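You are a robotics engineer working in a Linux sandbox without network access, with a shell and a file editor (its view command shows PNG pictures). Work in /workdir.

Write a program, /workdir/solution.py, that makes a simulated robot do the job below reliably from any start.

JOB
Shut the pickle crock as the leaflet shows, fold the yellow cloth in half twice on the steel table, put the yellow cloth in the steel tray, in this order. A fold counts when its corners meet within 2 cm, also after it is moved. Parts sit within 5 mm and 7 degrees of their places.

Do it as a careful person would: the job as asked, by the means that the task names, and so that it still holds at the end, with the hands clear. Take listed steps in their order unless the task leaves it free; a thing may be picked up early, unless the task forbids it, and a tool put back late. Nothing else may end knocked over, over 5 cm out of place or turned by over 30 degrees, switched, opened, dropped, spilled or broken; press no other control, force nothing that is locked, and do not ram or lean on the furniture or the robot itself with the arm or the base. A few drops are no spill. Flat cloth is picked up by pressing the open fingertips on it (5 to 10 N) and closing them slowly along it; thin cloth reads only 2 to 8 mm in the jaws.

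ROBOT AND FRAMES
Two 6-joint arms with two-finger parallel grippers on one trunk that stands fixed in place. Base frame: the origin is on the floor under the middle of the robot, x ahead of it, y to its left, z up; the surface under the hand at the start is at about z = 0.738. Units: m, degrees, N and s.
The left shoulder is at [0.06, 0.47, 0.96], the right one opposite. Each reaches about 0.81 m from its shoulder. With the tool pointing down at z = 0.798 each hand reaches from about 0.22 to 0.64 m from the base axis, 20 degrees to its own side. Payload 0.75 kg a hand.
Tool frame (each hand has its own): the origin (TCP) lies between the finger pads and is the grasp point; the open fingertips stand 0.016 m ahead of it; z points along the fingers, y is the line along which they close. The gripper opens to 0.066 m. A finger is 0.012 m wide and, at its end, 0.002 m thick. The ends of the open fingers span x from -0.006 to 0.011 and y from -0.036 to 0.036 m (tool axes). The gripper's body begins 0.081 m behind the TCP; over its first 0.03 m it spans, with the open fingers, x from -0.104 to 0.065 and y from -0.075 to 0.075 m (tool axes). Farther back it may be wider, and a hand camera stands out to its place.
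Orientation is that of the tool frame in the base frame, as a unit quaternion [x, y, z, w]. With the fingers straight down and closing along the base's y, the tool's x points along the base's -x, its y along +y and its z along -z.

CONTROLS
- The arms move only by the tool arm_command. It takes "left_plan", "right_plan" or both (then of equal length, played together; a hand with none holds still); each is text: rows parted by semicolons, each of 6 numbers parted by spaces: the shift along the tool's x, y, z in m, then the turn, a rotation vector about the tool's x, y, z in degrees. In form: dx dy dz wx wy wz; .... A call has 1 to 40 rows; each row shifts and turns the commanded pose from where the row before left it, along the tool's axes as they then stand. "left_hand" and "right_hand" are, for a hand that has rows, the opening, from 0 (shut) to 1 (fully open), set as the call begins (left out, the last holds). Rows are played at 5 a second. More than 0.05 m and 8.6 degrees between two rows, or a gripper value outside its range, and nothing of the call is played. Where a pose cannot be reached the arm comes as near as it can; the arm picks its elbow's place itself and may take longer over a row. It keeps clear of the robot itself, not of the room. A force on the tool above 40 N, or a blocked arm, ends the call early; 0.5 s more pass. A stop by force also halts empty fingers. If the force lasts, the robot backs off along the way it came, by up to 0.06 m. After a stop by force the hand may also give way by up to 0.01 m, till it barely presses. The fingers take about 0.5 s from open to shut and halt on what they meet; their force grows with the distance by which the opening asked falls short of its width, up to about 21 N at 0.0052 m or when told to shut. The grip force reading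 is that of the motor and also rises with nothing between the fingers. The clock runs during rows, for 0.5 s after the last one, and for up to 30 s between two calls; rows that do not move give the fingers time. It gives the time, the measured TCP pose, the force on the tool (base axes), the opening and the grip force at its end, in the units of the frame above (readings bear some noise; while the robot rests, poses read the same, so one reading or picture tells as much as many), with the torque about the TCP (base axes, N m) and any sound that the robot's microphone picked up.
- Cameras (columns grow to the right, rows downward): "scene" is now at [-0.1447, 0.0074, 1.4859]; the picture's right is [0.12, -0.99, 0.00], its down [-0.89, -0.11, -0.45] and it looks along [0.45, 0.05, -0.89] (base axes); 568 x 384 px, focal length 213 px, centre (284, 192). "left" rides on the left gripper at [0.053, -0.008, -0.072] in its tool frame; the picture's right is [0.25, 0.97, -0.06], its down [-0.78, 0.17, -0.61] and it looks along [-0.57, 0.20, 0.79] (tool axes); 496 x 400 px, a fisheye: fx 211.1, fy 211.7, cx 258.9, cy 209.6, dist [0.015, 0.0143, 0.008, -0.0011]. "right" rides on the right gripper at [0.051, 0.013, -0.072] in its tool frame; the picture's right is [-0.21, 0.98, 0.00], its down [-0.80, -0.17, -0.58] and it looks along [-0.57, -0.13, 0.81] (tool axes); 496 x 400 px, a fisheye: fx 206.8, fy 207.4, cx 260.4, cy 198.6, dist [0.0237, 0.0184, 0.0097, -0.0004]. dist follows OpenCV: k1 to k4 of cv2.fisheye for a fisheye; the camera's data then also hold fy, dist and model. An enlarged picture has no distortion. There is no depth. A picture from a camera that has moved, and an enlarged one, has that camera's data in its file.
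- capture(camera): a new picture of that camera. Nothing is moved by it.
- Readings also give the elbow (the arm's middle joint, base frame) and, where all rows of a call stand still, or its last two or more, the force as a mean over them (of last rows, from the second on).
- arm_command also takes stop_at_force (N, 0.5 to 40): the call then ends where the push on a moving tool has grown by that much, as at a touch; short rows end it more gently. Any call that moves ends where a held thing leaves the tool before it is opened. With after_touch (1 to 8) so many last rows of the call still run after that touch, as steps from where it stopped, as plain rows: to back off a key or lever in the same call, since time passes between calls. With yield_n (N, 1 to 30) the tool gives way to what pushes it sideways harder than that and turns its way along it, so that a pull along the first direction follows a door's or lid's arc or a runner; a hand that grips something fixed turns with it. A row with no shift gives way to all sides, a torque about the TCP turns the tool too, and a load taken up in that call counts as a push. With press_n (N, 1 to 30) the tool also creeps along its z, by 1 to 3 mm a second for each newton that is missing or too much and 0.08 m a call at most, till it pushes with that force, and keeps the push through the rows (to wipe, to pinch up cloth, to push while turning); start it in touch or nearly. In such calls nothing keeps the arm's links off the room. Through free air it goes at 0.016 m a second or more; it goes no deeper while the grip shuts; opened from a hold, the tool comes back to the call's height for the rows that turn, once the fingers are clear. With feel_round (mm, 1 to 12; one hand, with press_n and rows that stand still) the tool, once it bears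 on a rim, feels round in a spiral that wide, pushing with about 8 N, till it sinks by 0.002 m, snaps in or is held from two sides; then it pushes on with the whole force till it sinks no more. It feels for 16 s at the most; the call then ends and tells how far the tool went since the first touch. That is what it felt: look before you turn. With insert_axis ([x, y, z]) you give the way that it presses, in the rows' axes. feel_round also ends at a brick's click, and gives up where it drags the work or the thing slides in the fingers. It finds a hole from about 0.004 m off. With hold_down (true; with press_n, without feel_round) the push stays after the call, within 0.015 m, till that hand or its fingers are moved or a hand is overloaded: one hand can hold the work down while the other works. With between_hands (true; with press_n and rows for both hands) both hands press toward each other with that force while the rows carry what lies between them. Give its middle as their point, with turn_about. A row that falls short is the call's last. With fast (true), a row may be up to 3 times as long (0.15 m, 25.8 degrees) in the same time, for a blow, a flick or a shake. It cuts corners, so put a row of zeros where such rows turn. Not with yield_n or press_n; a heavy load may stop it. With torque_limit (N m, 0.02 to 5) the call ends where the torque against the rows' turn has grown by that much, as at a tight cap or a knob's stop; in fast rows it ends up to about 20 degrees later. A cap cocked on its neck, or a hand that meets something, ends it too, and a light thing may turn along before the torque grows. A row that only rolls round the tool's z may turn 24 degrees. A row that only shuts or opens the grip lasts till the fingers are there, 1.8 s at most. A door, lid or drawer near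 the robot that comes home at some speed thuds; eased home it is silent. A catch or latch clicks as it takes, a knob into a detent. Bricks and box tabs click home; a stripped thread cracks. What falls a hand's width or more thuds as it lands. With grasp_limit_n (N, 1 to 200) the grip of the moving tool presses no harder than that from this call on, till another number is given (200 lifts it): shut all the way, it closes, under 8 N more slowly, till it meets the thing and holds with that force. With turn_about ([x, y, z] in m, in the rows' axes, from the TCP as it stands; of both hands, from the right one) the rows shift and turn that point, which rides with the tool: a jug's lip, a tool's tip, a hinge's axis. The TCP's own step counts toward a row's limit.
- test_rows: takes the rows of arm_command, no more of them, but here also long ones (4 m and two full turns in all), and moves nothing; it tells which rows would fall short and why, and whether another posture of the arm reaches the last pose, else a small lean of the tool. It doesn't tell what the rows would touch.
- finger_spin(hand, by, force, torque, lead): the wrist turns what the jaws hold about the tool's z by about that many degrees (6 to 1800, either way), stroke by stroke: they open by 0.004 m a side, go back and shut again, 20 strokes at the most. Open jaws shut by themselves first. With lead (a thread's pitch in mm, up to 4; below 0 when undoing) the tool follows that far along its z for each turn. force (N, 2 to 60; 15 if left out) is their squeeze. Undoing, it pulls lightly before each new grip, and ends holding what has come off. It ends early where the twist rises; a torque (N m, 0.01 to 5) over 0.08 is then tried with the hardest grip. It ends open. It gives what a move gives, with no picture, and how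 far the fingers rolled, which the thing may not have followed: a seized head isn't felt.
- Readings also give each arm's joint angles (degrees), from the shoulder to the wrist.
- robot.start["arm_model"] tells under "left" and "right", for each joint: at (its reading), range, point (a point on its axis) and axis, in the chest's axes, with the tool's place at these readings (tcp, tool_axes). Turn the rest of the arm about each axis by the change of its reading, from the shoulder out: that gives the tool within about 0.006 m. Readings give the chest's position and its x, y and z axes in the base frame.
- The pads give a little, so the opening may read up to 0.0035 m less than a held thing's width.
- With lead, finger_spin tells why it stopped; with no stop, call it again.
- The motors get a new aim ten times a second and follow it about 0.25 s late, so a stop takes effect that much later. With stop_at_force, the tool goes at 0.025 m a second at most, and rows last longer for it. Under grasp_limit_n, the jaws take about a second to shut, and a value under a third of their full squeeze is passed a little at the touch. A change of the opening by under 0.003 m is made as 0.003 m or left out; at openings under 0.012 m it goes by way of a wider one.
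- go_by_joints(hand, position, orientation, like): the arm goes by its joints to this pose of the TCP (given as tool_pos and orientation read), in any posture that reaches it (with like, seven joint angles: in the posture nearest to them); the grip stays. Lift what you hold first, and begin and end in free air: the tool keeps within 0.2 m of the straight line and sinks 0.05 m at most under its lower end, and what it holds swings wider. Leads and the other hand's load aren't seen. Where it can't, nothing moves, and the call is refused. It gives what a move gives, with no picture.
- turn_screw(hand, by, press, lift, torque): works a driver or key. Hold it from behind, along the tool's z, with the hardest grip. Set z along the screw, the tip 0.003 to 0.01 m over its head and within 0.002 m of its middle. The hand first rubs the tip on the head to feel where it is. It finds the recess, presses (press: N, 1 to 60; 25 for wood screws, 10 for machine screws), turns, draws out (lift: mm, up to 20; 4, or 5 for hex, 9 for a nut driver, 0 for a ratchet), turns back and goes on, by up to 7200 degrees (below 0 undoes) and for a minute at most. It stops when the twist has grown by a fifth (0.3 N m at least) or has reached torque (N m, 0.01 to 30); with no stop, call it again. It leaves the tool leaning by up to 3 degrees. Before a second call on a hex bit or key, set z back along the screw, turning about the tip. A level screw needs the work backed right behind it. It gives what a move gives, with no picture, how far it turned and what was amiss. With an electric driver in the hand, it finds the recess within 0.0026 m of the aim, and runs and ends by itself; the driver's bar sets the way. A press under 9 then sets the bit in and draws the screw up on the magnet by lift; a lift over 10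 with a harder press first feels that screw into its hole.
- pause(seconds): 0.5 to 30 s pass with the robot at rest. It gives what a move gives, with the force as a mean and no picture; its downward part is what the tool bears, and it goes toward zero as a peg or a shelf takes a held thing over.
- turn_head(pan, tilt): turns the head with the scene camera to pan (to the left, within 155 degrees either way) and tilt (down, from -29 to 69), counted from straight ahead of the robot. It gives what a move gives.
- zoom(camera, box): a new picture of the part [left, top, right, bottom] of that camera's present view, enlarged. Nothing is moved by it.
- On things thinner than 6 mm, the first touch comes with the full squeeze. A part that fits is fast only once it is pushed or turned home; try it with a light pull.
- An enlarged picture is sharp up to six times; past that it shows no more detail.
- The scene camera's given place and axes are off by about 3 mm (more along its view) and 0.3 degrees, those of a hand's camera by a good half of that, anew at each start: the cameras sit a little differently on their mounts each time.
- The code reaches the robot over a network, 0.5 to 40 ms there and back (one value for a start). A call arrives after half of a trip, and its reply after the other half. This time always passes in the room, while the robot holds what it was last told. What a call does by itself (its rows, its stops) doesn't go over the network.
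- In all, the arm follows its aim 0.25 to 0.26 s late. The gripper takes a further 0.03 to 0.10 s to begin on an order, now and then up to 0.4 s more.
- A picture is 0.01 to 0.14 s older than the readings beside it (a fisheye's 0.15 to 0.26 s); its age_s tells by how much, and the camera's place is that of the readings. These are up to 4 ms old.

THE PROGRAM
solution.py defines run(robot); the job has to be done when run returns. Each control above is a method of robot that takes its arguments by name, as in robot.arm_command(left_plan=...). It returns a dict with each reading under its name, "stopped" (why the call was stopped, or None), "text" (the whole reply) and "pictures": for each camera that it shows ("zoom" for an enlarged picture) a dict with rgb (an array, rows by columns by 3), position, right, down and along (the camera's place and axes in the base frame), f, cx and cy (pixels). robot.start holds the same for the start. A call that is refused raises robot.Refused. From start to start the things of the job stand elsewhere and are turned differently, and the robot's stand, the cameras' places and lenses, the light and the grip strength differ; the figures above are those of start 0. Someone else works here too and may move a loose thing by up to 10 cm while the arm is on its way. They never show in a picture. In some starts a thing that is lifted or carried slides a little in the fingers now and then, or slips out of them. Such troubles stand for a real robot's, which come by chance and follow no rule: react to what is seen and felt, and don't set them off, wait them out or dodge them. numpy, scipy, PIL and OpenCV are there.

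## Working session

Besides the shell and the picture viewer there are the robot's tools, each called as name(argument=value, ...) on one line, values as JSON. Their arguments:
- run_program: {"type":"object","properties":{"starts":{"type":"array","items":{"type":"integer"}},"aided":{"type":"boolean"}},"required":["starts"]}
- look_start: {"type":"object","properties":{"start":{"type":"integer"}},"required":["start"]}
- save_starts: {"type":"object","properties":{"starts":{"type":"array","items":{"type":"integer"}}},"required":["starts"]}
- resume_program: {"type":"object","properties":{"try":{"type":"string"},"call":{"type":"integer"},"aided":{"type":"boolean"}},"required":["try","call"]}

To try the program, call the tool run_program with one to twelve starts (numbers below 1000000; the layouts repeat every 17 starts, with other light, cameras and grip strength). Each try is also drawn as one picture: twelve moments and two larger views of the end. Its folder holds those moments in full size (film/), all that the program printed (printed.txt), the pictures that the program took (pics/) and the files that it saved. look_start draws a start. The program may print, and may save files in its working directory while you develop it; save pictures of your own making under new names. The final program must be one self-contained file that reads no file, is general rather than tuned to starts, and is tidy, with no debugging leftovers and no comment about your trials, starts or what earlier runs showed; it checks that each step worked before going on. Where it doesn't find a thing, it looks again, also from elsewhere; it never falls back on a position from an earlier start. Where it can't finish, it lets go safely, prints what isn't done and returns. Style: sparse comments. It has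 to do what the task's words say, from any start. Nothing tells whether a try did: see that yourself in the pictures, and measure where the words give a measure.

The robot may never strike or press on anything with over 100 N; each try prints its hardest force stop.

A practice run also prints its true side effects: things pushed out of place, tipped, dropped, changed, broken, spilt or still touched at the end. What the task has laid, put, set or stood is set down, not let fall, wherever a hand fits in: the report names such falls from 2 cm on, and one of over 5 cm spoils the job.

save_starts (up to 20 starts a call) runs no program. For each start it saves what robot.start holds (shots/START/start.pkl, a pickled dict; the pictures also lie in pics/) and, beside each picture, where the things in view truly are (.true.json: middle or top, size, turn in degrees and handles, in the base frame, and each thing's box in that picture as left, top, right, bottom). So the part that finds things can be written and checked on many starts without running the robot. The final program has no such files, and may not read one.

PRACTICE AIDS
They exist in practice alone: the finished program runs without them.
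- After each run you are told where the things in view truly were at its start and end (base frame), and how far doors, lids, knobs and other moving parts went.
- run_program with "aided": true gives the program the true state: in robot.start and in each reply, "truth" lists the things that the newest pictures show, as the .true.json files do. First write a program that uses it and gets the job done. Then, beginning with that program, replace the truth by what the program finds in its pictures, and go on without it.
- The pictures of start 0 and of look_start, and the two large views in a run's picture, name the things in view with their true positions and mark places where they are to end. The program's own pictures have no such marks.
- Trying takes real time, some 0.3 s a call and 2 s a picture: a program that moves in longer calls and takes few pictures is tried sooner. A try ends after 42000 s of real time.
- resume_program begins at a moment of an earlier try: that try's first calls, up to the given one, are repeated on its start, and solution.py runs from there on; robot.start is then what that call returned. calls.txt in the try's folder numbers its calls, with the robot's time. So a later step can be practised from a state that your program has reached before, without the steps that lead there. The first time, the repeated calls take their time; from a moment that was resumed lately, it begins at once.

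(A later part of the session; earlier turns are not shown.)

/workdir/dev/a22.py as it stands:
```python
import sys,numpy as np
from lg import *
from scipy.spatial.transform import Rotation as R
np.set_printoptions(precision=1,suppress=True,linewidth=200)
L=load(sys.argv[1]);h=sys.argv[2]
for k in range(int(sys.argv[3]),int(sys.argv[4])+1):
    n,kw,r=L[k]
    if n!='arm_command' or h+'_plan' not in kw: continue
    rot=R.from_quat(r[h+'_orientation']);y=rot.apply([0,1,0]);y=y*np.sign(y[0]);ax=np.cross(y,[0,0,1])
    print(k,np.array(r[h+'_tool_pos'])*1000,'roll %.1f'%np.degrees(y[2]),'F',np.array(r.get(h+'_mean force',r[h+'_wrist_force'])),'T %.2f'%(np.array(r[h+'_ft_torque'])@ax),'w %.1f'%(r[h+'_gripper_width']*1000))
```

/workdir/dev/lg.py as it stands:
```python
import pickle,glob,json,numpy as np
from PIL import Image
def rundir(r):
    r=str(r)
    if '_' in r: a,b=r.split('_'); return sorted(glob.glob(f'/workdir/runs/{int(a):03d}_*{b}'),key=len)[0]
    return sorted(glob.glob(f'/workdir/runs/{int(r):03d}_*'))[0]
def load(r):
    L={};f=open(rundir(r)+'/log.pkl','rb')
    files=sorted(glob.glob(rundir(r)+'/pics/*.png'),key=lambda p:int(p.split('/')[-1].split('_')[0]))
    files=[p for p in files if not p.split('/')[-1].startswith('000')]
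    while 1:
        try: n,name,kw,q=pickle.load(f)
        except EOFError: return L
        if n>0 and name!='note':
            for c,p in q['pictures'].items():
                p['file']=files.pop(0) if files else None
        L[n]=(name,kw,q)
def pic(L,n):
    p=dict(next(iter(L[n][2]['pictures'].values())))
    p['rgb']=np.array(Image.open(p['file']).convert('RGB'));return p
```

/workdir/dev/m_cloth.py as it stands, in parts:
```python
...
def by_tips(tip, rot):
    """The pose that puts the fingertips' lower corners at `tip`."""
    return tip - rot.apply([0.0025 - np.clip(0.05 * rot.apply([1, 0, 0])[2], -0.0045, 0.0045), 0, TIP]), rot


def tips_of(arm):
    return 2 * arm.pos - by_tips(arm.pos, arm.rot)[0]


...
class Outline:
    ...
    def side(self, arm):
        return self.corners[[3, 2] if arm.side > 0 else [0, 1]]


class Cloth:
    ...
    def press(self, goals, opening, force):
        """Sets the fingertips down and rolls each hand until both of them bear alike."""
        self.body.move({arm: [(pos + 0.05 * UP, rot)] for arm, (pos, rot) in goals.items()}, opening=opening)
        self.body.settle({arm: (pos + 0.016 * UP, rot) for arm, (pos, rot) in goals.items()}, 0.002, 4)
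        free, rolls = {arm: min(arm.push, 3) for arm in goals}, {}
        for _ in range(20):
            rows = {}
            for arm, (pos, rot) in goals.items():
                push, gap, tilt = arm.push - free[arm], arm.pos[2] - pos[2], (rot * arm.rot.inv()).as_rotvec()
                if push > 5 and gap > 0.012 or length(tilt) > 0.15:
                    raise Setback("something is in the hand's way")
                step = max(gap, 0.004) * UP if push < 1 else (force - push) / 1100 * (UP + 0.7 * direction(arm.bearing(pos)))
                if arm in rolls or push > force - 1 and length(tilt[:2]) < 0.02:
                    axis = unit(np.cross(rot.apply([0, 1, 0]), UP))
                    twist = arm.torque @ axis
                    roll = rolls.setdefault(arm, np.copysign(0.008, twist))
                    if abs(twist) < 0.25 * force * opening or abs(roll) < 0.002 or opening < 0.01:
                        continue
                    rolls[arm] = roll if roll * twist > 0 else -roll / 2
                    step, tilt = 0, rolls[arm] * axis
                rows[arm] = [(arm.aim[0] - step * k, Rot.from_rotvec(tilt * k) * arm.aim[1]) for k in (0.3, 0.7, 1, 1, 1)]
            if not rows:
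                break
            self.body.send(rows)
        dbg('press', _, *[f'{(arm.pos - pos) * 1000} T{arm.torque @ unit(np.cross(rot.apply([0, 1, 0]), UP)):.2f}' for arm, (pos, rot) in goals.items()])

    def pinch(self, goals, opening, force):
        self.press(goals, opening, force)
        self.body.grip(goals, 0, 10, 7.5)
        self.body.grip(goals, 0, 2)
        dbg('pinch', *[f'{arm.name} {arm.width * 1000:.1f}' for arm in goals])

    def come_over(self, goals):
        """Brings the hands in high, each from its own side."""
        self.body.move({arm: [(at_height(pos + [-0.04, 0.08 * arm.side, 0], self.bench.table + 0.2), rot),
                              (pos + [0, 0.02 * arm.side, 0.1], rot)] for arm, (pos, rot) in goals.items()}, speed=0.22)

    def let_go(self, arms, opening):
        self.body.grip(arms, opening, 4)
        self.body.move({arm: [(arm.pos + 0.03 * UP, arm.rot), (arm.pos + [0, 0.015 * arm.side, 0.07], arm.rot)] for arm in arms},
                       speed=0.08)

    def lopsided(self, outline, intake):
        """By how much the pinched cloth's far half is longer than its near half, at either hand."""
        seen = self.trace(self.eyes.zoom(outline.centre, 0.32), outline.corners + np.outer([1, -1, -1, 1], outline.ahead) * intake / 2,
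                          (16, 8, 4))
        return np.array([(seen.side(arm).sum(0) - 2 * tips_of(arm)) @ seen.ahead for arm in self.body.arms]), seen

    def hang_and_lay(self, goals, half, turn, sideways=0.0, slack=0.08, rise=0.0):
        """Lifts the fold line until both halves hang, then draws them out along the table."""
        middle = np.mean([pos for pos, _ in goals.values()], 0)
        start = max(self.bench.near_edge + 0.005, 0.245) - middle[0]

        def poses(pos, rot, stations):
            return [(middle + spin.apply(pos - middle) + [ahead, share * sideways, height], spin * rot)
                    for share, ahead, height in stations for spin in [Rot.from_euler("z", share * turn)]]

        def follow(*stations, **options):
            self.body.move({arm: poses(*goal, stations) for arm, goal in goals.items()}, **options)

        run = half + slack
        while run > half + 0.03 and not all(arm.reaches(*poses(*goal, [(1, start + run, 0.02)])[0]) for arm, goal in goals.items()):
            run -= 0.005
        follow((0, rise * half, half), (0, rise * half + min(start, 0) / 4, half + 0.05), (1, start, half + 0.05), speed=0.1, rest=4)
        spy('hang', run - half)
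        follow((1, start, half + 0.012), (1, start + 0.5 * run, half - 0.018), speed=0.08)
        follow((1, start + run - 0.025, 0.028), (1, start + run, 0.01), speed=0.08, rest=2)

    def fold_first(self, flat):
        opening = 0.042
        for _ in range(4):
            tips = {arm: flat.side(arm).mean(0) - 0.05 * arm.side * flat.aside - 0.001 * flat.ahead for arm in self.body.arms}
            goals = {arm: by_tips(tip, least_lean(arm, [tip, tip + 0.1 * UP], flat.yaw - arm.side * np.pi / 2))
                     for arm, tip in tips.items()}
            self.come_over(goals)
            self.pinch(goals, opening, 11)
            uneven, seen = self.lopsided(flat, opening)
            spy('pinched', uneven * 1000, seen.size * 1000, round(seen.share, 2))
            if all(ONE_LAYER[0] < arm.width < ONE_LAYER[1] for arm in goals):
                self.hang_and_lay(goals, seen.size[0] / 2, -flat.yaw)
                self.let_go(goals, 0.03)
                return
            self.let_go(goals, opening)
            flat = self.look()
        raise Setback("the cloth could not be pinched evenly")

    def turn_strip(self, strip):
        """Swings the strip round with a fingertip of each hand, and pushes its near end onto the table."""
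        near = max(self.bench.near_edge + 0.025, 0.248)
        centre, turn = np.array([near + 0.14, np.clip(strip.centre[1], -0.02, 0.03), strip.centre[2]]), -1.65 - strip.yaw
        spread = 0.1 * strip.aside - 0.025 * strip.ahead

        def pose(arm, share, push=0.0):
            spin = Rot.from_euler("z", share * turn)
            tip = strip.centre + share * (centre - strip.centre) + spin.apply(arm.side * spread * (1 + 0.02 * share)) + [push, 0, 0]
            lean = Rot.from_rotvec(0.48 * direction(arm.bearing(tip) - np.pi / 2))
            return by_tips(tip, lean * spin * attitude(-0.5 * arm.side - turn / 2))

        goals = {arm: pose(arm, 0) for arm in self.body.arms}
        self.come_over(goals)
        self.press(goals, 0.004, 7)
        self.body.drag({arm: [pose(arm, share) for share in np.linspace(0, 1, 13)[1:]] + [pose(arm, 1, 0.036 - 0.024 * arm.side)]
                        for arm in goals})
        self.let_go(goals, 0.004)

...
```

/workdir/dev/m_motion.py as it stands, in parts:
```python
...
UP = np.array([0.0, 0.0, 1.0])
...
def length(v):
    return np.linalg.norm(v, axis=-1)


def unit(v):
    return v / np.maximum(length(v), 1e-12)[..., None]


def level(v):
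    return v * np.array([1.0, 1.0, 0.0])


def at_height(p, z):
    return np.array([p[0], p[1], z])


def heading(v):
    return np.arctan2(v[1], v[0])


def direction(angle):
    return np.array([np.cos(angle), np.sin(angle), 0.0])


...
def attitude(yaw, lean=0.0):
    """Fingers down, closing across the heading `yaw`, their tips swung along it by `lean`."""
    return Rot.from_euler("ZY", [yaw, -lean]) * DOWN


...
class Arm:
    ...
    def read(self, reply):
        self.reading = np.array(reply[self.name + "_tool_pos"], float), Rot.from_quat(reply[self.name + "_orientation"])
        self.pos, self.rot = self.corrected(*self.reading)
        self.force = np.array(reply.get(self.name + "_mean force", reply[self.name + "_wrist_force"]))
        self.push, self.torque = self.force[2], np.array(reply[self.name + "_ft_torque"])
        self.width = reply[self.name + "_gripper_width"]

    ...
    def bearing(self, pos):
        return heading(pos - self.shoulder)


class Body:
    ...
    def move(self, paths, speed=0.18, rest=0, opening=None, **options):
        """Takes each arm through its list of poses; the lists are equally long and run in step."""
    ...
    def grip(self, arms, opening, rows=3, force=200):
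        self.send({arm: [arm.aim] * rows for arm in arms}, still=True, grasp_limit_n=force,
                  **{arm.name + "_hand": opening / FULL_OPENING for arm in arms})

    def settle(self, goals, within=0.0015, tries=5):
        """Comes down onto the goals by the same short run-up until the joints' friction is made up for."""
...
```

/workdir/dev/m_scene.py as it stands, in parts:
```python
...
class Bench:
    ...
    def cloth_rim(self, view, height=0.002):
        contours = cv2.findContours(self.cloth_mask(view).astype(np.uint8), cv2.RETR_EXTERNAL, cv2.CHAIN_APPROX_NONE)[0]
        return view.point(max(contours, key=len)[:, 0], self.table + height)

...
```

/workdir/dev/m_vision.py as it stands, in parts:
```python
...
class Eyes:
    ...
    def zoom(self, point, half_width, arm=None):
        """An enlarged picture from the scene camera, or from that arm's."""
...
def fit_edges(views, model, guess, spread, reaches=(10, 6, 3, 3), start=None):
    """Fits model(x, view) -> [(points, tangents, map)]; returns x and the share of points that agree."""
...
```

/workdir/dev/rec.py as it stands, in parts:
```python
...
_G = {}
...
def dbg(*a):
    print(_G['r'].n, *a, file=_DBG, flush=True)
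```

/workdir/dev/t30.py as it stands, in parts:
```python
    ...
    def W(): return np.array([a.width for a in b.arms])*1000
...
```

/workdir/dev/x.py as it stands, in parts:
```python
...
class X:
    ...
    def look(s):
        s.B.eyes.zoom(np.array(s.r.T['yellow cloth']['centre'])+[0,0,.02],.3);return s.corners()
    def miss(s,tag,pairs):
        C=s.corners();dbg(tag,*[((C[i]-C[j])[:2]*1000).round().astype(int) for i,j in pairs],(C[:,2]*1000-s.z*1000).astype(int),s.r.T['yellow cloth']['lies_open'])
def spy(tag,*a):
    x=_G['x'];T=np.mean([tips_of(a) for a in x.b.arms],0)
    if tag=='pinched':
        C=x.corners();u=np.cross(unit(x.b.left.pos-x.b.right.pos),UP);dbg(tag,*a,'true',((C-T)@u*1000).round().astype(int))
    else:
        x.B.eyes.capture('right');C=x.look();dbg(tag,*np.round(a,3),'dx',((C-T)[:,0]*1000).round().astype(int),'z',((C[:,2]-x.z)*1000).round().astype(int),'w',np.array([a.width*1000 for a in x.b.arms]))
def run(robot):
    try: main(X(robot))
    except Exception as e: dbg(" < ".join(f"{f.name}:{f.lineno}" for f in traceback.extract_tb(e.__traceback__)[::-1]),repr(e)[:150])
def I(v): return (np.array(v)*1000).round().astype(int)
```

View /workdir/v/a.png

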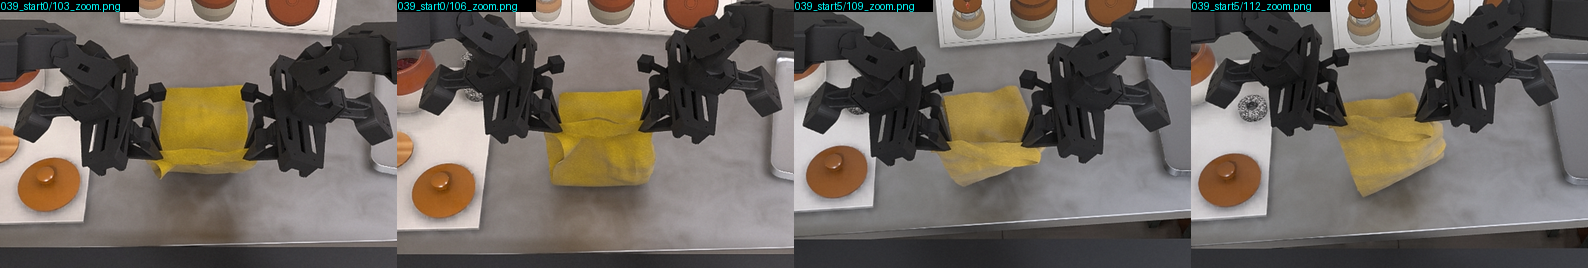

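```bash
cd /workdir/dev; python - <<'E'
s=open('m_cloth.py').read()
a=s.index('    def pinch(');b=s.index('    def come_over(')
s=s[:a]+'''    def pinch(self, goals, opening, force, hold=0.0):
        self.press(goals, opening, force)
        for width in np.linspace(opening, hold, int(opening / 0.005))[1:] if hold else ():
            self.body.grip(goals, width, 1, 7.5)
        self.body.grip(goals, hold, 1 if hold else 10, 7.5)
        dbg('pinch', *[f'{arm.name} {arm.width * 1000:.1f}' for arm in goals])

'''+s[b:]
a=s.index('    def lopsided(');b=s.index('    def hang_and_lay(')
s=s[:a]+s[b:]
a=s.index('    def fold_first(');b=s.index('    def turn_strip(')
s=s[:a]+'''    def far_corners(self, view, corners, spread, reaches, arms):
        """Fits the far edge, and the sides next to it, at these arms' corners."""
        def model(x, _):
            right, left = ends = corners + np.c_[x.reshape(2, 2), np.zeros(2)]
            aside, steps = unit(left - right), np.linspace(0.1, 1, 20)[:, None]
            ahead, span = np.cross(aside, UP), length(left - right) / 2 if len(arms) == 2 else 0.07
            for arm in arms:
                corner = ends[max(arm.side, 0)]
                yield corner - arm.side * span * steps * aside, 0 * steps + aside, "yellow"
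                yield corner - 0.04 * steps * ahead, 0 * steps - arm.side * ahead, "yellow"

        x, share = fit_edges([view], model, np.zeros(4), [spread] * 4, reaches)
        dbg('far', x * 1000, round(share, 2))
        return corners + np.c_[x.reshape(2, 2), np.zeros(2)]

    def fold(self, outline, intake, hold):
        """Pinches the near edge at its corners, draws the cloth within reach, and lays them on the far corners."""
        arms, table, narrow = self.body.arms, self.bench.table, outline.size[1] < 0.25
        aside = unit(outline.corners[3] - outline.corners[0])
        ahead, opening = np.cross(aside, UP), intake + 0.004

        def pose(arm, tip, ahead, roll):
            rot = attitude(heading(ahead) + arm.side * np.pi / 2, -0.42) if narrow else attitude(heading(ahead) - arm.side * np.pi / 2, 0.15)
            return by_tips(tip, Rot.from_rotvec(roll * np.cross(ahead, UP)) * rot)

        def carry(tips, ahead, *stations, speed=0.08):
            self.body.move({arm: [pose(arm, at_height(tips[arm] + on * ahead, table + up), ahead, roll) for on, up, roll in stations]
                            for arm in arms}, speed, rest=2)

        tips = {arm: outline.side(arm)[0] - 0.019 * arm.side * aside + (intake - opening / 2) * ahead for arm in arms}
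        goals = {arm: pose(arm, at_height(tips[arm], table), ahead, 0.0) for arm in arms}
        self.come_over(goals)
        self.pinch(goals, opening, 11, hold)
        insets = {arm: (outline.side(arm)[0] - tips_of(arm)) @ aside for arm in arms}
        half, start = outline.size[0] / 2, np.mean(list(tips.values()), 0)
        far = max(self.bench.near_edge + 0.035, 0.33) + half
        back = max(far - 1.42 * half, 0.26) - start[0]
        carry(tips, ahead, (0.005, 0.04, 0), (back, 0.6 * half, 0), (back, 0.9 * half, 0))
        spy('drawn')

        view = self.eyes.zoom(np.array([far, outline.centre[1], table]), 0.3)
        reach = np.percentile(self.bench.cloth_rim(view) @ ahead, 92)
        corners = outline.corners[[1, 2]]
        corners = self.far_corners(view, corners + np.outer(reach - corners @ ahead, ahead), 0.02, (20, 10, 4), arms)
        for stations in ([(-half + 0.02, half - intake - 0.01, 0), (-0.04, 0.045, 0.2)], [(0, 0.016, 0.25)]):
            aside = unit(corners[1] - corners[0])
            ahead = np.cross(aside, UP)
            tips = {arm: corners[max(arm.side, 0)] - insets[arm] * aside - (intake + 0.002) * ahead for arm in arms}
            carry(tips, ahead, *stations)
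            for arm in arms if len(stations) > 1 else ():
                k = max(arm.side, 0)
                corners[k] = self.far_corners(self.eyes.zoom(corners[k], 0.09, arm), corners, 0.01, (30, 12, 5), [arm])[k]
            spy('corners', corners)
        self.body.grip(arms, 0.03)
        carry(tips, ahead, (0.02 + intake / 2, 0.018, 0.4), (0.02 + intake / 2, 0.06, 0.4), speed=0.04)
        self.let_go(arms, 0.03)

'''+s[b:]
open('m_cloth.py','w').write(s)
s=open('x.py').read()
a=s.index("def spy(");b=s.index("def run(")
s=s[:a]+'''def spy(tag,*a):
    x=_G['x'];W=np.array([q.width*1000 for q in x.b.arms]);C=x.look()
    if tag=='corners': dbg(tag,*[I(c-C[np.argmin(length(C-c)+3*(C[:,2]-x.z))])[:2] for c in a[0]])
    else: dbg(tag,'T',I(tips_of(x.b.left)-[0,0,x.z]),*I(C-[0,0,x.z]),W,*a)
'''+s[b:]
open('x.py','w').write(s)
E
cat > t31.py <<'E'
def main(x):
    c,B,b=x.c,x.B,x.b;k=[0,3,5,6,10,12].index(x.sid)
    c.fold(c.look(),[.026,.022][k%2],[0,0,.002][k%3]);c.look(.004);x.miss('FOLD1',[(0,3),(1,2)])
    lean=[.15,.42][k//3];ds=np.roll([.022,.027,.04],k);W=lambda:np.array([a.width for a in b.arms])*1000
    for t,(hold,d) in enumerate(product([.005,.003,0],ds)):
        C=x.look();v=unit(level(C[3]-C[2]));u=np.cross(v,UP);A=np.array([u,v,UP]).T;op=d+.004;pr={b.left:(0,3),b.right:(1,2)}
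        tips={a:at_height(max(C[i]@u,C[j]@u)*u+(C[j]@v-.019*a.side)*v-(d-op/2)*u,x.z) for a,(i,j) in pr.items()}
        if max(length(level(C[i]-C[j])) for i,j in pr.values())>.03: break
        go=lambda *st,**kw:b.move({a:[by_tips(tips[a]+on*u+up*UP,attitude(heading(u)-a.side*np.pi/2,lean)) for on,up in st] for a in b.arms},.08,2)
        goals={a:by_tips(tips[a],attitude(heading(u)-a.side*np.pi/2,lean)) for a in b.arms}
        if t==0: c.come_over(goals)
        c.pinch(goals,op,12,hold);w=W()
        try: go((0,.04),(-.02,.09))
        except Setback: pass
        D=x.look();w2=W();T={a:tips_of(a) for a in b.arms}
        go((-.005,.016));c.let_go(goals,.03)
        for a in b.arms: B.eyes.zoom(tips[a],.06,a)
        E=x.look()
        for n,(a,(i,j)) in enumerate(pr.items()): dbg('T',int(hold*1000),int(d*1000),a.name[0],'pre',I((C[i]-C[j])@A)[:2],'w %.1f %.1f'%(w[n],w2[n]),'z',I(D[[i,j],2]-T[a][2]),'end',I((E[i]-E[j])@A)[:2],I(E[[i,j],2]-x.z))
E
./mk t31.py
```

```text
(no output)
```

run_program(starts=[0,3,5,6,10,12], aided=true)

```text
start 0: the program ran to its end; ended at 59 s after 45 calls; force stops 0; side effects: none; picture: runs/041_start0/film.png
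truly, at the start (base frame, m): wooden disc middle [0.398, 0.345, 0.767], turned -89.0 degrees; stone ring middle [0.528, 0.217, 0.755], turned -78.0 degrees; stone ring middle [0.599, 0.233, 0.752], turned -84.0 degrees; crock lid middle [0.32, 0.242, 0.767], turned -89.0 degrees; yellow cloth middle [0.428, -0.04, 0.739], its own corners [[0.29, 0.163, 0.739], [0.27, -0.233, 0.743], [0.568, -0.244, 0.739], [0.584, 0.153, 0.739]], 100% lying open; steel table top [0.585, -0.041, 0.738], turned -89.0 degrees; cloth tray top [0.464, -0.397, 0.742], turned -103.0 degrees; crock work board middle [0.423, 0.291, 0.742], turned -89.0 degrees; pickle crock middle [0.525, 0.335, 0.796], turned -89.0 degrees
truly, at the end (base frame, m): wooden disc middle [0.398, 0.345, 0.767], turned -89.0 degrees; stone ring middle [0.528, 0.217, 0.755], turned -78.0 degrees; stone ring middle [0.599, 0.233, 0.752], turned -84.0 degrees; crock lid middle [0.32, 0.242, 0.767], turned -89.0 degrees; yellow cloth middle [0.423, -0.034, 0.739], its own corners [[0.286, 0.163, 0.739], [0.272, -0.229, 0.744], [0.567, -0.235, 0.739], [0.575, 0.163, 0.739]], 100% lying open; steel table top [0.585, -0.041, 0.738], turned -89.0 degrees; crock work board middle [0.423, 0.291, 0.742], turned -89.0 degrees; steel tray middle [0.464, -0.397, 0.749], turned -103.0 degrees; pickle crock middle [0.525, 0.335, 0.796], turned -89.0 degrees

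start 3: the program ran to its end; ended at 54 s after 43 calls; force stops 0; side effects: drying cloth is still touched; picture: runs/041_start3/film.png
truly, at the start (base frame, m): wooden disc middle [0.399, 0.475, 0.763], turned 176.0 degrees; stone ring middle [0.506, 0.306, 0.751], turned -91.0 degrees; stone ring middle [0.57, 0.29, 0.751], turned -165.0 degrees; crock lid middle [0.355, 0.323, 0.763], turned -85.0 degrees; yellow cloth middle [0.515, 0.042, 0.735], its own corners [[0.351, 0.224, 0.735], [0.387, -0.171, 0.739], [0.683, -0.141, 0.735], [0.644, 0.254, 0.736]], 100% lying open; steel table top [0.637, 0.058, 0.735], turned -85.0 degrees; cloth tray top [0.548, -0.275, 0.739], turned -81.0 degrees; crock work board middle [0.454, 0.379, 0.739], turned -85.0 degrees; pickle crock middle [0.553, 0.429, 0.792], turned -85.0 degrees; steel tray middle [0.548, -0.275, 0.746], turned -81.0 degrees
truly, at the end (base frame, m): wooden disc middle [0.399, 0.475, 0.763], turned 176.0 degrees; stone ring middle [0.506, 0.306, 0.751], turned -91.0 degrees; stone ring middle [0.57, 0.29, 0.751], turned -165.0 degrees; crock lid middle [0.355, 0.323, 0.763], turned -85.0 degrees; yellow cloth middle [0.506, 0.037, 0.736], its own corners [[0.345, 0.223, 0.735], [0.391, -0.166, 0.772], [0.666, -0.149, 0.735], [0.638, 0.247, 0.736]], 99% lying open; steel table top [0.637, 0.058, 0.735], turned -85.0 degrees; cloth tray top [0.548, -0.275, 0.739], turned -81.0 degrees; steel tray middle [0.548, -0.275, 0.746], turned -81.0 degrees; crock work board middle [0.454, 0.379, 0.739], turned -85.0 degrees; pickle crock middle [0.553, 0.429, 0.792], turned -85.0 degrees

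start 5: the program ran to its end; ended at 56 s after 47 calls; force stops 0; side effects: drying cloth is still touched; picture: runs/041_start5/film.png
truly, at the start (base frame, m): wooden disc middle [0.353, 0.369, 0.775], turned -75.0 degrees; stone ring middle [0.469, 0.216, 0.763], turned -86.0 degrees; stone ring middle [0.568, 0.213, 0.763], turned -21.0 degrees; crock lid middle [0.326, 0.231, 0.775], turned -86.0 degrees; yellow cloth middle [0.465, -0.062, 0.747], its own corners [[0.312, 0.13, 0.747], [0.324, -0.267, 0.751], [0.622, -0.254, 0.747], [0.606, 0.143, 0.748]], 100% lying open; steel table top [0.605, -0.038, 0.746], turned -86.0 degrees; cloth tray top [0.458, -0.4, 0.75], turned -92.0 degrees; crock work board middle [0.426, 0.285, 0.75], turned -86.0 degrees; pickle crock middle [0.526, 0.334, 0.804], turned -86.0 degrees; pickle crock leaflet middle [0.733, -0.114, 0.879], turned -83.0 degrees
truly, at the end (base frame, m): wooden disc middle [0.353, 0.369, 0.775], turned -75.0 degrees; stone ring middle [0.469, 0.216, 0.763], turned -86.0 degrees; stone ring middle [0.568, 0.213, 0.763], turned -21.0 degrees; crock lid middle [0.326, 0.231, 0.775], turned -86.0 degrees; yellow cloth middle [0.457, -0.063, 0.749], its own corners [[0.31, 0.131, 0.747], [0.327, -0.254, 0.794], [0.607, -0.26, 0.747], [0.603, 0.139, 0.747]], 99% lying open; steel table top [0.605, -0.038, 0.746], turned -86.0 degrees; cloth tray top [0.458, -0.4, 0.75], turned -92.0 degrees; steel tray middle [0.458, -0.4, 0.757], turned -92.0 degrees; crock work board middle [0.426, 0.285, 0.75], turned -86.0 degrees; pickle crock middle [0.526, 0.334, 0.804], turned -86.0 degrees; pickle crock leaflet middle [0.733, -0.114, 0.879], turned -83.0 degrees

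start 6: the program ran to its end; ended at 57 s after 44 calls; force stops 0; side effects: none; picture: runs/041_start6/film.png
truly, at the start (base frame, m): wooden disc middle [0.354, 0.387, 0.771], turned -78.0 degrees; stone ring middle [0.524, 0.215, 0.76], turned -93.0 degrees; stone ring middle [0.597, 0.224, 0.76], turned -164.0 degrees; crock lid middle [0.369, 0.231, 0.772], turned -84.0 degrees; yellow cloth middle [0.543, -0.055, 0.744], its own corners [[0.38, 0.129, 0.744], [0.412, -0.267, 0.748], [0.709, -0.239, 0.744], [0.676, 0.15, 0.744]], 100% lying open; steel table top [0.655, -0.031, 0.743], turned -84.0 degrees; cloth tray top [0.577, -0.367, 0.747], turned -89.0 degrees; crock work board middle [0.468, 0.287, 0.747], turned -84.0 degrees; pickle crock middle [0.566, 0.339, 0.801], turned -84.0 degrees
truly, at the end (base frame, m): wooden disc middle [0.354, 0.387, 0.771], turned -78.0 degrees; stone ring middle [0.524, 0.215, 0.76], turned -93.0 degrees; stone ring middle [0.597, 0.224, 0.76], turned -164.0 degrees; crock lid middle [0.369, 0.231, 0.772], turned -84.0 degrees; yellow cloth middle [0.539, -0.051, 0.744], its own corners [[0.375, 0.13, 0.744], [0.408, -0.262, 0.746], [0.703, -0.236, 0.744], [0.667, 0.148, 0.744]], 98% lying open; steel table top [0.655, -0.031, 0.743], turned -84.0 degrees; cloth tray top [0.577, -0.367, 0.747], turned -89.0 degrees; crock work board middle [0.468, 0.287, 0.747], turned -84.0 degrees; steel tray middle [0.577, -0.367, 0.754], turned -89.0 degrees; pickle crock middle [0.566, 0.339, 0.801], turned -84.0 degrees; pickle crock leaflet middle [0.807, -0.094, 0.876], turned -79.0 degrees

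start 10: the program ran to its end; ended at 58 s after 44 calls; force stops 0; side effects: none; picture: runs/041_start10/film.png
truly, at the start (base frame, m): wooden disc middle [0.352, 0.491, 0.768], turned -148.0 degrees; stone ring middle [0.457, 0.341, 0.756], turned -83.0 degrees; stone ring middle [0.591, 0.335, 0.755], turned -127.0 degrees; crock lid middle [0.313, 0.35, 0.768], turned -83.0 degrees; yellow cloth middle [0.447, 0.067, 0.74], its own corners [[0.281, 0.248, 0.74], [0.319, -0.146, 0.744], [0.615, -0.114, 0.74], [0.574, 0.281, 0.741]], 100% lying open; steel table top [0.603, 0.094, 0.74], turned -83.0 degrees; cloth tray top [0.457, -0.294, 0.743], turned -89.0 degrees; pickle crock middle [0.508, 0.462, 0.797], turned -83.0 degrees; crock work board middle [0.411, 0.408, 0.743], turned -83.0 degrees; steel tray middle [0.457, -0.294, 0.75], turned -89.0 degrees
truly, at the end (base frame, m): wooden disc middle [0.352, 0.491, 0.768], turned -148.0 degrees; stone ring middle [0.457, 0.341, 0.756], turned -83.0 degrees; stone ring middle [0.591, 0.335, 0.755], turned -127.0 degrees; crock lid middle [0.313, 0.35, 0.768], turned -83.0 degrees; yellow cloth middle [0.443, 0.067, 0.741], its own corners [[0.28, 0.247, 0.74], [0.315, -0.145, 0.745], [0.61, -0.115, 0.74], [0.57, 0.281, 0.74]], 100% lying open; steel table top [0.603, 0.094, 0.74], turned -83.0 degrees; cloth tray top [0.457, -0.294, 0.743], turned -89.0 degrees; crock work board middle [0.411, 0.408, 0.743], turned -83.0 degrees; steel tray middle [0.457, -0.294, 0.75], turned -89.0 degrees; pickle crock middle [0.508, 0.462, 0.797], turned -83.0 degrees

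start 12: the program ran to its end; ended at 60 s after 49 calls; force stops 0; side effects: drying cloth is still touched; picture: runs/041_start12/film.png
truly, at the start (base frame, m): wooden disc middle [0.475, 0.447, 0.778], turned -96.0 degrees; stone ring middle [0.501, 0.3, 0.766], turned -44.0 degrees; stone ring middle [0.732, 0.301, 0.758], turned 173.0 degrees; crock lid middle [0.385, 0.355, 0.778], turned -96.0 degrees; yellow cloth middle [0.446, 0.055, 0.75], its own corners [[0.313, 0.261, 0.75], [0.285, -0.135, 0.754], [0.582, -0.153, 0.75], [0.607, 0.244, 0.751]], 100% lying open; steel table top [0.61, 0.04, 0.75], turned -96.0 degrees; cloth tray top [0.449, -0.284, 0.754], turned -106.0 degrees; crock work board middle [0.493, 0.39, 0.754], turned -96.0 degrees; steel tray middle [0.449, -0.284, 0.761], turned -106.0 degrees; pickle crock middle [0.6, 0.421, 0.807], turned -96.0 degrees
truly, at the end (base frame, m): wooden disc middle [0.475, 0.447, 0.778], turned -96.0 degrees; stone ring middle [0.501, 0.3, 0.766], turned -44.0 degrees; stone ring middle [0.732, 0.301, 0.758], turned 173.0 degrees; crock lid middle [0.385, 0.355, 0.778], turned -96.0 degrees; yellow cloth middle [0.437, 0.051, 0.751], its own corners [[0.302, 0.257, 0.75], [0.288, -0.137, 0.781], [0.572, -0.157, 0.75], [0.597, 0.241, 0.751]], 100% lying open; steel table top [0.61, 0.04, 0.75], turned -96.0 degrees; steel tray middle [0.449, -0.284, 0.761], turned -106.0 degrees; crock work board middle [0.493, 0.39, 0.754], turned -96.0 degrees; pickle crock middle [0.6, 0.421, 0.807], turned -96.0 degrees
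```

```bash
cd /workdir/dev; EX='calib\|look\|pinch\|press\| far' ./dd 41 0 3 5 6 10 12 | tr -s ' ' | tr -d '[]'
```

```text
== 0
45 STOP stopped in row 4 (right hand): the held thing left the tool; the commanded pose is now the measured one
45 send:171 < move:190 < carry:700 < fold:711 < main:823 < run:818 Setback('stopped in row 4 (right hand): the held thing left the tool; the commanded pose is now the measured one')
== 3
43 STOP stopped in row 5 (left hand): the held thing left the tool; the commanded pose is now the measured one
43 send:171 < move:190 < carry:700 < fold:711 < main:823 < run:818 Setback('stopped in row 5 (left hand): the held thing left the tool; the commanded pose is now the measured one')
== 5
47 STOP stopped in row 4 (right hand): the held thing left the tool; the commanded pose is now the measured one
47 send:171 < move:190 < carry:700 < fold:711 < main:823 < run:818 Setback('stopped in row 4 (right hand): the held thing left the tool; the commanded pose is now the measured one')
== 6
44 STOP stopped in row 5 (left hand): the held thing left the tool; the commanded pose is now the measured one
44 send:171 < move:190 < carry:700 < fold:711 < main:823 < run:818 Setback('stopped in row 5 (left hand): the held thing left the tool; the commanded pose is now the measured one')
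== 10
44 STOP stopped in row 4 (left hand): the held thing left the tool; the commanded pose is now the measured one
44 send:171 < move:190 < carry:700 < fold:711 < main:823 < run:818 Setback('stopped in row 4 (left hand): the held thing left the tool; the commanded pose is now the measured one')
== 12
49 STOP stopped in row 5 (left hand): the held thing left the tool; the commanded pose is now the measured one
49 send:171 < move:190 < carry:700 < fold:711 < main:823 < run:818 Setback('stopped in row 5 (left hand): the held thing left the tool; the commanded pose is now the measured one')
```

```bash
cd /workdir/dev; EX='calib\|look\|STOP\|send' ./dd 41 0 3 5 6 10 12 | tr -s ' ' | tr -d '[]'; python a22.py 41_start0 left 42 45;python a22.py 41_start5 left 41 47
```

```text
== 0
43 press 13  0.8 -2.1 -1.9 T-0.00 2.2 2.8 1.  T0.01
44 pinch left 15.7 right 18.9
== 3
41 press 12  5.8 -5.5 2.5 T-0.04  1.6 0.4 -2.8 T0.04
42 pinch left 16.8 right 9.5
== 5
40 press 10  1.6 -3.1 0.8 T0.01  2.5 1.1 -1.6 T-0.01
46 pinch left 19.0 right 12.9
== 6
42 press 12  2.6 -4.3 -2.3 T-0.02 2.6 1.7 1.5 T-0.02
43 pinch left 14.3 right 16.0
== 10
42 press 13  4. -2.3 -0.4 T-0.07 4.1 4.5 1.9 T-0.03
43 pinch left 15.6 right 18.5
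== 12
43 press 13  1.5 -3.2 0.4 T0.00  1.4 1.3 -0.4 T-0.04
48 pinch left 12.2 right 12.5
42 [299.1 136.5 757.2] roll 2.9 F [-0.  -0.4 14.9] T -0.12 w 30.0
43 [299.1 136.5 757.2] roll 2.9 F [-0.4  0.9 15. ] T -0.01 w 30.0
44 [301.3 137.6 757.4] roll 2.9 F [ 0.6  0.2 12.7] T 0.21 w 15.7
45 [295.2 144.  782. ] roll -0.4 F [-0.6  0.4 -3.1] T 0.06 w 0.0
41 [324.6 101.3 765.2] roll 1.2 F [-0.2 -0.3 12.6] T 0.12 w 24.7
42 [325.8 101.5 765.1] roll 1.3 F [ 0.2 -0.1 12.2] T 0.11 w 19.0
43 [325.8 101.5 765.1] roll 1.2 F [ 0.6 -0.3 11.8] T 0.10 w 19.0
44 [325.8 101.5 765.1] roll 1.2 F [ 0.4 -0.3 11.3] T 0.09 w 19.0
45 [325.8 101.5 765.1] roll 1.2 F [ 0.5 -0.2 11.2] T 0.14 w 19.0
46 [325.8 101.5 765.1] roll 1.2 F [ 0.1 -0.  11.5] T 0.15 w 19.0
47 [322.  109.9 794.5] roll -1.7 F [-0.4 -0.5  0.8] T -0.01 w 3.4
```

```bash
cd /workdir/dev; python - <<'E'
s=open('m_cloth.py').read()
a=s.index('        for width in np.linspace(opening, hold');b=s.index("        dbg('pinch'")
s=s[:a]+'''        for width in np.linspace(opening, hold, int(opening / 0.005))[1:]:
            self.body.grip(goals, width, 1)
'''+s[b:]
s=s.replace("self.body.settle({arm: (pos + 0.016 * UP, rot) for arm, (pos, rot) in goals.items()}, 0.002, 4)","self.body.settle({arm: (pos + 0.016 * UP - 0.003 * direction(arm.bearing(pos)), rot) for arm, (pos, rot) in goals.items()},\n                         0.002, 4)")
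open('m_cloth.py','w').write(s)
E
cat > t31.py <<'E'
def trials(x,combos,pr,sg,lean):
    c,B,b=x.c,x.B,x.b;W=lambda:np.array([a.width for a in b.arms])*1000
    for t,(hold,d) in enumerate(combos):
        C=x.look();v=unit(level(C[3]-C[2]));u=np.cross(v,UP);yaw=heading(u);u=u*sg;A=np.array([u,v,UP]).T;op=d+.004
        tips={a:at_height(max(C[i]@u,C[j]@u)*u+(C[j]@v-.019*a.side)*v-(d-op/2)*u,x.z) for a,(i,j) in pr.items()}
        if max(length(level(C[i]-C[j])) for i,j in pr.values())>.03: break
        go=lambda *st,**kw:b.move({a:[by_tips(tips[a]+on*u+up*UP,attitude(yaw-a.side*np.pi/2,lean)) for on,up in st] for a in b.arms},.08,2)
        goals={a:by_tips(tips[a],attitude(yaw-a.side*np.pi/2,lean)) for a in b.arms}
        if t==0: c.come_over(goals)
        c.pinch(goals,op,11,hold);w=W()
        for _ in range(2):
            try: go((0,.04),(-.02,.08));break
            except Setback: pass
        D=x.look();w2=W();T={a:tips_of(a) for a in b.arms}
        try: go((-.005,.016))
        except Setback: pass
        c.let_go(goals,.03);E=x.look();o=''
        for n,(a,(i,j)) in enumerate(pr.items()):
            o+=' | w %.1f %.1f '%(w[n],w2[n])+(f'z {I(D[i,2]-T[a][2])} e {I(E[i,2]-x.z)}' if i==j else f'pre {I((C[i]-C[j])@u)} z {I(D[[i,j],2]-T[a][2])} e {I(E[[i,j],2]-x.z)}')
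        dbg('T',int(hold*1000),int(d*1000),o)
def main(x):
    c,B,b=x.c,x.B,x.b;k=[0,3,5,6,10,12].index(x.sid);lean=[.15,.42][k//3]
    trials(x,[([0,.003][k%2],.023),([.003,0][k%2],.028)],{b.left:(0,0),b.right:(1,1)},-1,lean)
    c.fold(c.look(),[.04,.033][k%2],0);c.look(.004);x.miss('FOLD1',[(0,3),(1,2)])
    trials(x,product([.005,.003,0],np.roll([.023,.03,.041],k)),{b.left:(0,3),b.right:(1,2)},1,lean)
E
./mk t31.py
```

```text
(no output)
```

run_program(starts=[0,3,5,6,10,12], aided=true)

```text
start 0: the program ran to its end; ended at 279 s after 200 calls; force stops 0; side effects: none; picture: runs/042_start0/film.png
truly, at the start (base frame, m): wooden disc middle [0.398, 0.345, 0.767], turned -89.0 degrees; stone ring middle [0.528, 0.217, 0.755], turned -78.0 degrees; stone ring middle [0.599, 0.233, 0.752], turned -84.0 degrees; crock lid middle [0.32, 0.242, 0.767], turned -89.0 degrees; yellow cloth middle [0.428, -0.04, 0.739], its own corners [[0.29, 0.163, 0.739], [0.27, -0.233, 0.743], [0.568, -0.244, 0.739], [0.584, 0.153, 0.739]], 100% lying open; steel table top [0.585, -0.041, 0.738], turned -89.0 degrees; cloth tray top [0.464, -0.397, 0.742], turned -103.0 degrees; crock work board middle [0.423, 0.291, 0.742], turned -89.0 degrees; pickle crock middle [0.525, 0.335, 0.796], turned -89.0 degrees
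truly, at the end (base frame, m): wooden disc middle [0.398, 0.345, 0.767], turned -89.0 degrees; stone ring middle [0.528, 0.217, 0.755], turned -78.0 degrees; stone ring middle [0.599, 0.233, 0.752], turned -84.0 degrees; crock lid middle [0.32, 0.242, 0.767], turned -89.0 degrees; yellow cloth middle [0.398, -0.056, 0.742], its own corners [[0.467, 0.11, 0.77], [0.423, -0.237, 0.762], [0.436, -0.26, 0.74], [0.494, 0.124, 0.744]], 50% lying open; steel table top [0.585, -0.041, 0.738], turned -89.0 degrees; cloth tray top [0.464, -0.397, 0.742], turned -103.0 degrees; steel tray middle [0.464, -0.397, 0.749], turned -103.0 degrees; crock work board middle [0.423, 0.291, 0.742], turned -89.0 degrees; pickle crock middle [0.525, 0.335, 0.796], turned -89.0 degrees; pickle crock leaflet middle [0.78, -0.05, 0.871], turned -95.0 degrees

start 3: the program ran to its end; ended at 213 s after 162 calls; force stops 0; side effects: none; picture: runs/042_start3/film.png
truly, at the start (base frame, m): wooden disc middle [0.399, 0.475, 0.763], turned 176.0 degrees; stone ring middle [0.506, 0.306, 0.751], turned -91.0 degrees; stone ring middle [0.57, 0.29, 0.751], turned -165.0 degrees; crock lid middle [0.355, 0.323, 0.763], turned -85.0 degrees; yellow cloth middle [0.515, 0.042, 0.735], its own corners [[0.351, 0.224, 0.735], [0.387, -0.171, 0.739], [0.683, -0.141, 0.735], [0.644, 0.254, 0.736]], 100% lying open; steel table top [0.637, 0.058, 0.735], turned -85.0 degrees; cloth tray top [0.548, -0.275, 0.739], turned -81.0 degrees; crock work board middle [0.454, 0.379, 0.739], turned -85.0 degrees; pickle crock middle [0.553, 0.429, 0.792], turned -85.0 degrees; steel tray middle [0.548, -0.275, 0.746], turned -81.0 degrees
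truly, at the end (base frame, m): wooden disc middle [0.399, 0.475, 0.763], turned 176.0 degrees; stone ring middle [0.506, 0.306, 0.751], turned -91.0 degrees; stone ring middle [0.57, 0.29, 0.751], turned -165.0 degrees; crock lid middle [0.355, 0.323, 0.763], turned -85.0 degrees; yellow cloth middle [0.425, 0.053, 0.737], its own corners [[0.467, 0.24, 0.749], [0.488, -0.135, 0.735], [0.517, -0.12, 0.735], [0.475, 0.246, 0.735]], 49% lying open; steel table top [0.637, 0.058, 0.735], turned -85.0 degrees; cloth tray top [0.548, -0.275, 0.739], turned -81.0 degrees; crock work board middle [0.454, 0.379, 0.739], turned -85.0 degrees; steel tray middle [0.548, -0.275, 0.746], turned -81.0 degrees; pickle crock middle [0.553, 0.429, 0.792], turned -85.0 degrees; pickle crock leaflet middle [0.848, 0.08, 0.867], turned -78.0 degrees

start 5: the program ran to its end; ended at 160 s after 111 calls; force stops 0; side effects: none; picture: runs/042_start5/film.png
truly, at the start (base frame, m): wooden disc middle [0.353, 0.369, 0.775], turned -75.0 degrees; stone ring middle [0.469, 0.216, 0.763], turned -86.0 degrees; stone ring middle [0.568, 0.213, 0.763], turned -21.0 degrees; crock lid middle [0.326, 0.231, 0.775], turned -86.0 degrees; yellow cloth middle [0.465, -0.062, 0.747], its own corners [[0.312, 0.13, 0.747], [0.324, -0.267, 0.751], [0.622, -0.254, 0.747], [0.606, 0.143, 0.748]], 100% lying open; steel table top [0.605, -0.038, 0.746], turned -86.0 degrees; cloth tray top [0.458, -0.4, 0.75], turned -92.0 degrees; crock work board middle [0.426, 0.285, 0.75], turned -86.0 degrees; pickle crock middle [0.526, 0.334, 0.804], turned -86.0 degrees; pickle crock leaflet middle [0.733, -0.114, 0.879], turned -83.0 degrees
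truly, at the end (base frame, m): wooden disc middle [0.353, 0.369, 0.775], turned -75.0 degrees; stone ring middle [0.469, 0.216, 0.763], turned -86.0 degrees; stone ring middle [0.568, 0.213, 0.763], turned -21.0 degrees; crock lid middle [0.326, 0.231, 0.775], turned -86.0 degrees; yellow cloth middle [0.404, -0.052, 0.75], its own corners [[0.484, 0.113, 0.765], [0.444, -0.246, 0.752], [0.476, -0.256, 0.747], [0.502, 0.143, 0.748]], 55% lying open; steel table top [0.605, -0.038, 0.746], turned -86.0 degrees; cloth tray top [0.458, -0.4, 0.75], turned -92.0 degrees; steel tray middle [0.458, -0.4, 0.757], turned -92.0 degrees; pickle crock middle [0.526, 0.334, 0.804], turned -86.0 degrees; crock work board middle [0.426, 0.285, 0.75], turned -86.0 degrees

start 6: the program ran to its end; ended at 256 s after 180 calls; force stops 0; side effects: none; picture: runs/042_start6/film.png
truly, at the start (base frame, m): wooden disc middle [0.354, 0.387, 0.771], turned -78.0 degrees; stone ring middle [0.524, 0.215, 0.76], turned -93.0 degrees; stone ring middle [0.597, 0.224, 0.76], turned -164.0 degrees; crock lid middle [0.369, 0.231, 0.772], turned -84.0 degrees; yellow cloth middle [0.543, -0.055, 0.744], its own corners [[0.38, 0.129, 0.744], [0.412, -0.267, 0.748], [0.709, -0.239, 0.744], [0.676, 0.15, 0.744]], 100% lying open; steel table top [0.655, -0.031, 0.743], turned -84.0 degrees; cloth tray top [0.577, -0.367, 0.747], turned -89.0 degrees; crock work board middle [0.468, 0.287, 0.747], turned -84.0 degrees; pickle crock middle [0.566, 0.339, 0.801], turned -84.0 degrees
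truly, at the end (base frame, m): wooden disc middle [0.354, 0.387, 0.771], turned -78.0 degrees; stone ring middle [0.524, 0.215, 0.76], turned -93.0 degrees; stone ring middle [0.597, 0.224, 0.76], turned -164.0 degrees; crock lid middle [0.369, 0.231, 0.772], turned -84.0 degrees; yellow cloth middle [0.429, -0.086, 0.748], its own corners [[0.425, 0.093, 0.782], [0.441, -0.249, 0.786], [0.502, -0.264, 0.749], [0.451, 0.101, 0.744]], 42% lying open; steel table top [0.655, -0.031, 0.743], turned -84.0 degrees; steel tray middle [0.575, -0.368, 0.754], turned -88.0 degrees; crock work board middle [0.468, 0.287, 0.747], turned -84.0 degrees; pickle crock middle [0.566, 0.339, 0.801], turned -84.0 degrees; pickle crock leaflet middle [0.71, -0.092, 0.876], turned -55.0 degrees

start 10: the program ran to its end; ended at 212 s after 142 calls; force stops 0; side effects: none; picture: runs/042_start10/film.png
truly, at the start (base frame, m): wooden disc middle [0.352, 0.491, 0.768], turned -148.0 degrees; stone ring middle [0.457, 0.341, 0.756], turned -83.0 degrees; stone ring middle [0.591, 0.335, 0.755], turned -127.0 degrees; crock lid middle [0.313, 0.35, 0.768], turned -83.0 degrees; yellow cloth middle [0.447, 0.067, 0.74], its own corners [[0.281, 0.248, 0.74], [0.319, -0.146, 0.744], [0.615, -0.114, 0.74], [0.574, 0.281, 0.741]], 100% lying open; steel table top [0.603, 0.094, 0.74], turned -83.0 degrees; cloth tray top [0.457, -0.294, 0.743], turned -89.0 degrees; pickle crock middle [0.508, 0.462, 0.797], turned -83.0 degrees; crock work board middle [0.411, 0.408, 0.743], turned -83.0 degrees; steel tray middle [0.457, -0.294, 0.75], turned -89.0 degrees
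truly, at the end (base frame, m): wooden disc middle [0.352, 0.491, 0.768], turned -148.0 degrees; stone ring middle [0.457, 0.341, 0.756], turned -83.0 degrees; stone ring middle [0.591, 0.335, 0.755], turned -127.0 degrees; crock lid middle [0.313, 0.35, 0.768], turned -83.0 degrees; yellow cloth middle [0.398, 0.071, 0.743], its own corners [[0.434, 0.261, 0.75], [0.452, -0.123, 0.74], [0.518, -0.1, 0.74], [0.447, 0.279, 0.74]], 55% lying open; steel table top [0.603, 0.094, 0.74], turned -83.0 degrees; cloth tray top [0.457, -0.294, 0.743], turned -89.0 degrees; crock work board middle [0.411, 0.408, 0.743], turned -83.0 degrees; steel tray middle [0.457, -0.294, 0.75], turned -89.0 degrees; pickle crock middle [0.508, 0.462, 0.797], turned -83.0 degrees; pickle crock leaflet middle [0.798, 0.184, 0.872], turned -85.0 degrees

start 12: the program ran to its end; ended at 153 s after 116 calls; force stops 0; side effects: none; picture: runs/042_start12/film.png
truly, at the start (base frame, m): wooden disc middle [0.475, 0.447, 0.778], turned -96.0 degrees; stone ring middle [0.501, 0.3, 0.766], turned -44.0 degrees; stone ring middle [0.732, 0.301, 0.758], turned 173.0 degrees; crock lid middle [0.385, 0.355, 0.778], turned -96.0 degrees; yellow cloth middle [0.446, 0.055, 0.75], its own corners [[0.313, 0.261, 0.75], [0.285, -0.135, 0.754], [0.582, -0.153, 0.75], [0.607, 0.244, 0.751]], 100% lying open; steel table top [0.61, 0.04, 0.75], turned -96.0 degrees; cloth tray top [0.449, -0.284, 0.754], turned -106.0 degrees; crock work board middle [0.493, 0.39, 0.754], turned -96.0 degrees; steel tray middle [0.449, -0.284, 0.761], turned -106.0 degrees; pickle crock middle [0.6, 0.421, 0.807], turned -96.0 degrees
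truly, at the end (base frame, m): wooden disc middle [0.475, 0.447, 0.778], turned -96.0 degrees; stone ring middle [0.501, 0.3, 0.766], turned -44.0 degrees; stone ring middle [0.732, 0.301, 0.758], turned 173.0 degrees; crock lid middle [0.385, 0.355, 0.778], turned -96.0 degrees; yellow cloth middle [0.386, 0.068, 0.754], its own corners [[0.45, 0.262, 0.754], [0.438, -0.125, 0.757], [0.455, -0.137, 0.75], [0.48, 0.261, 0.751]], 53% lying open; steel table top [0.61, 0.04, 0.75], turned -96.0 degrees; cloth tray top [0.449, -0.284, 0.754], turned -106.0 degrees; crock work board middle [0.493, 0.39, 0.754], turned -96.0 degrees; pickle crock middle [0.6, 0.421, 0.807], turned -96.0 degrees; steel tray middle [0.449, -0.284, 0.761], turned -106.0 degrees
```

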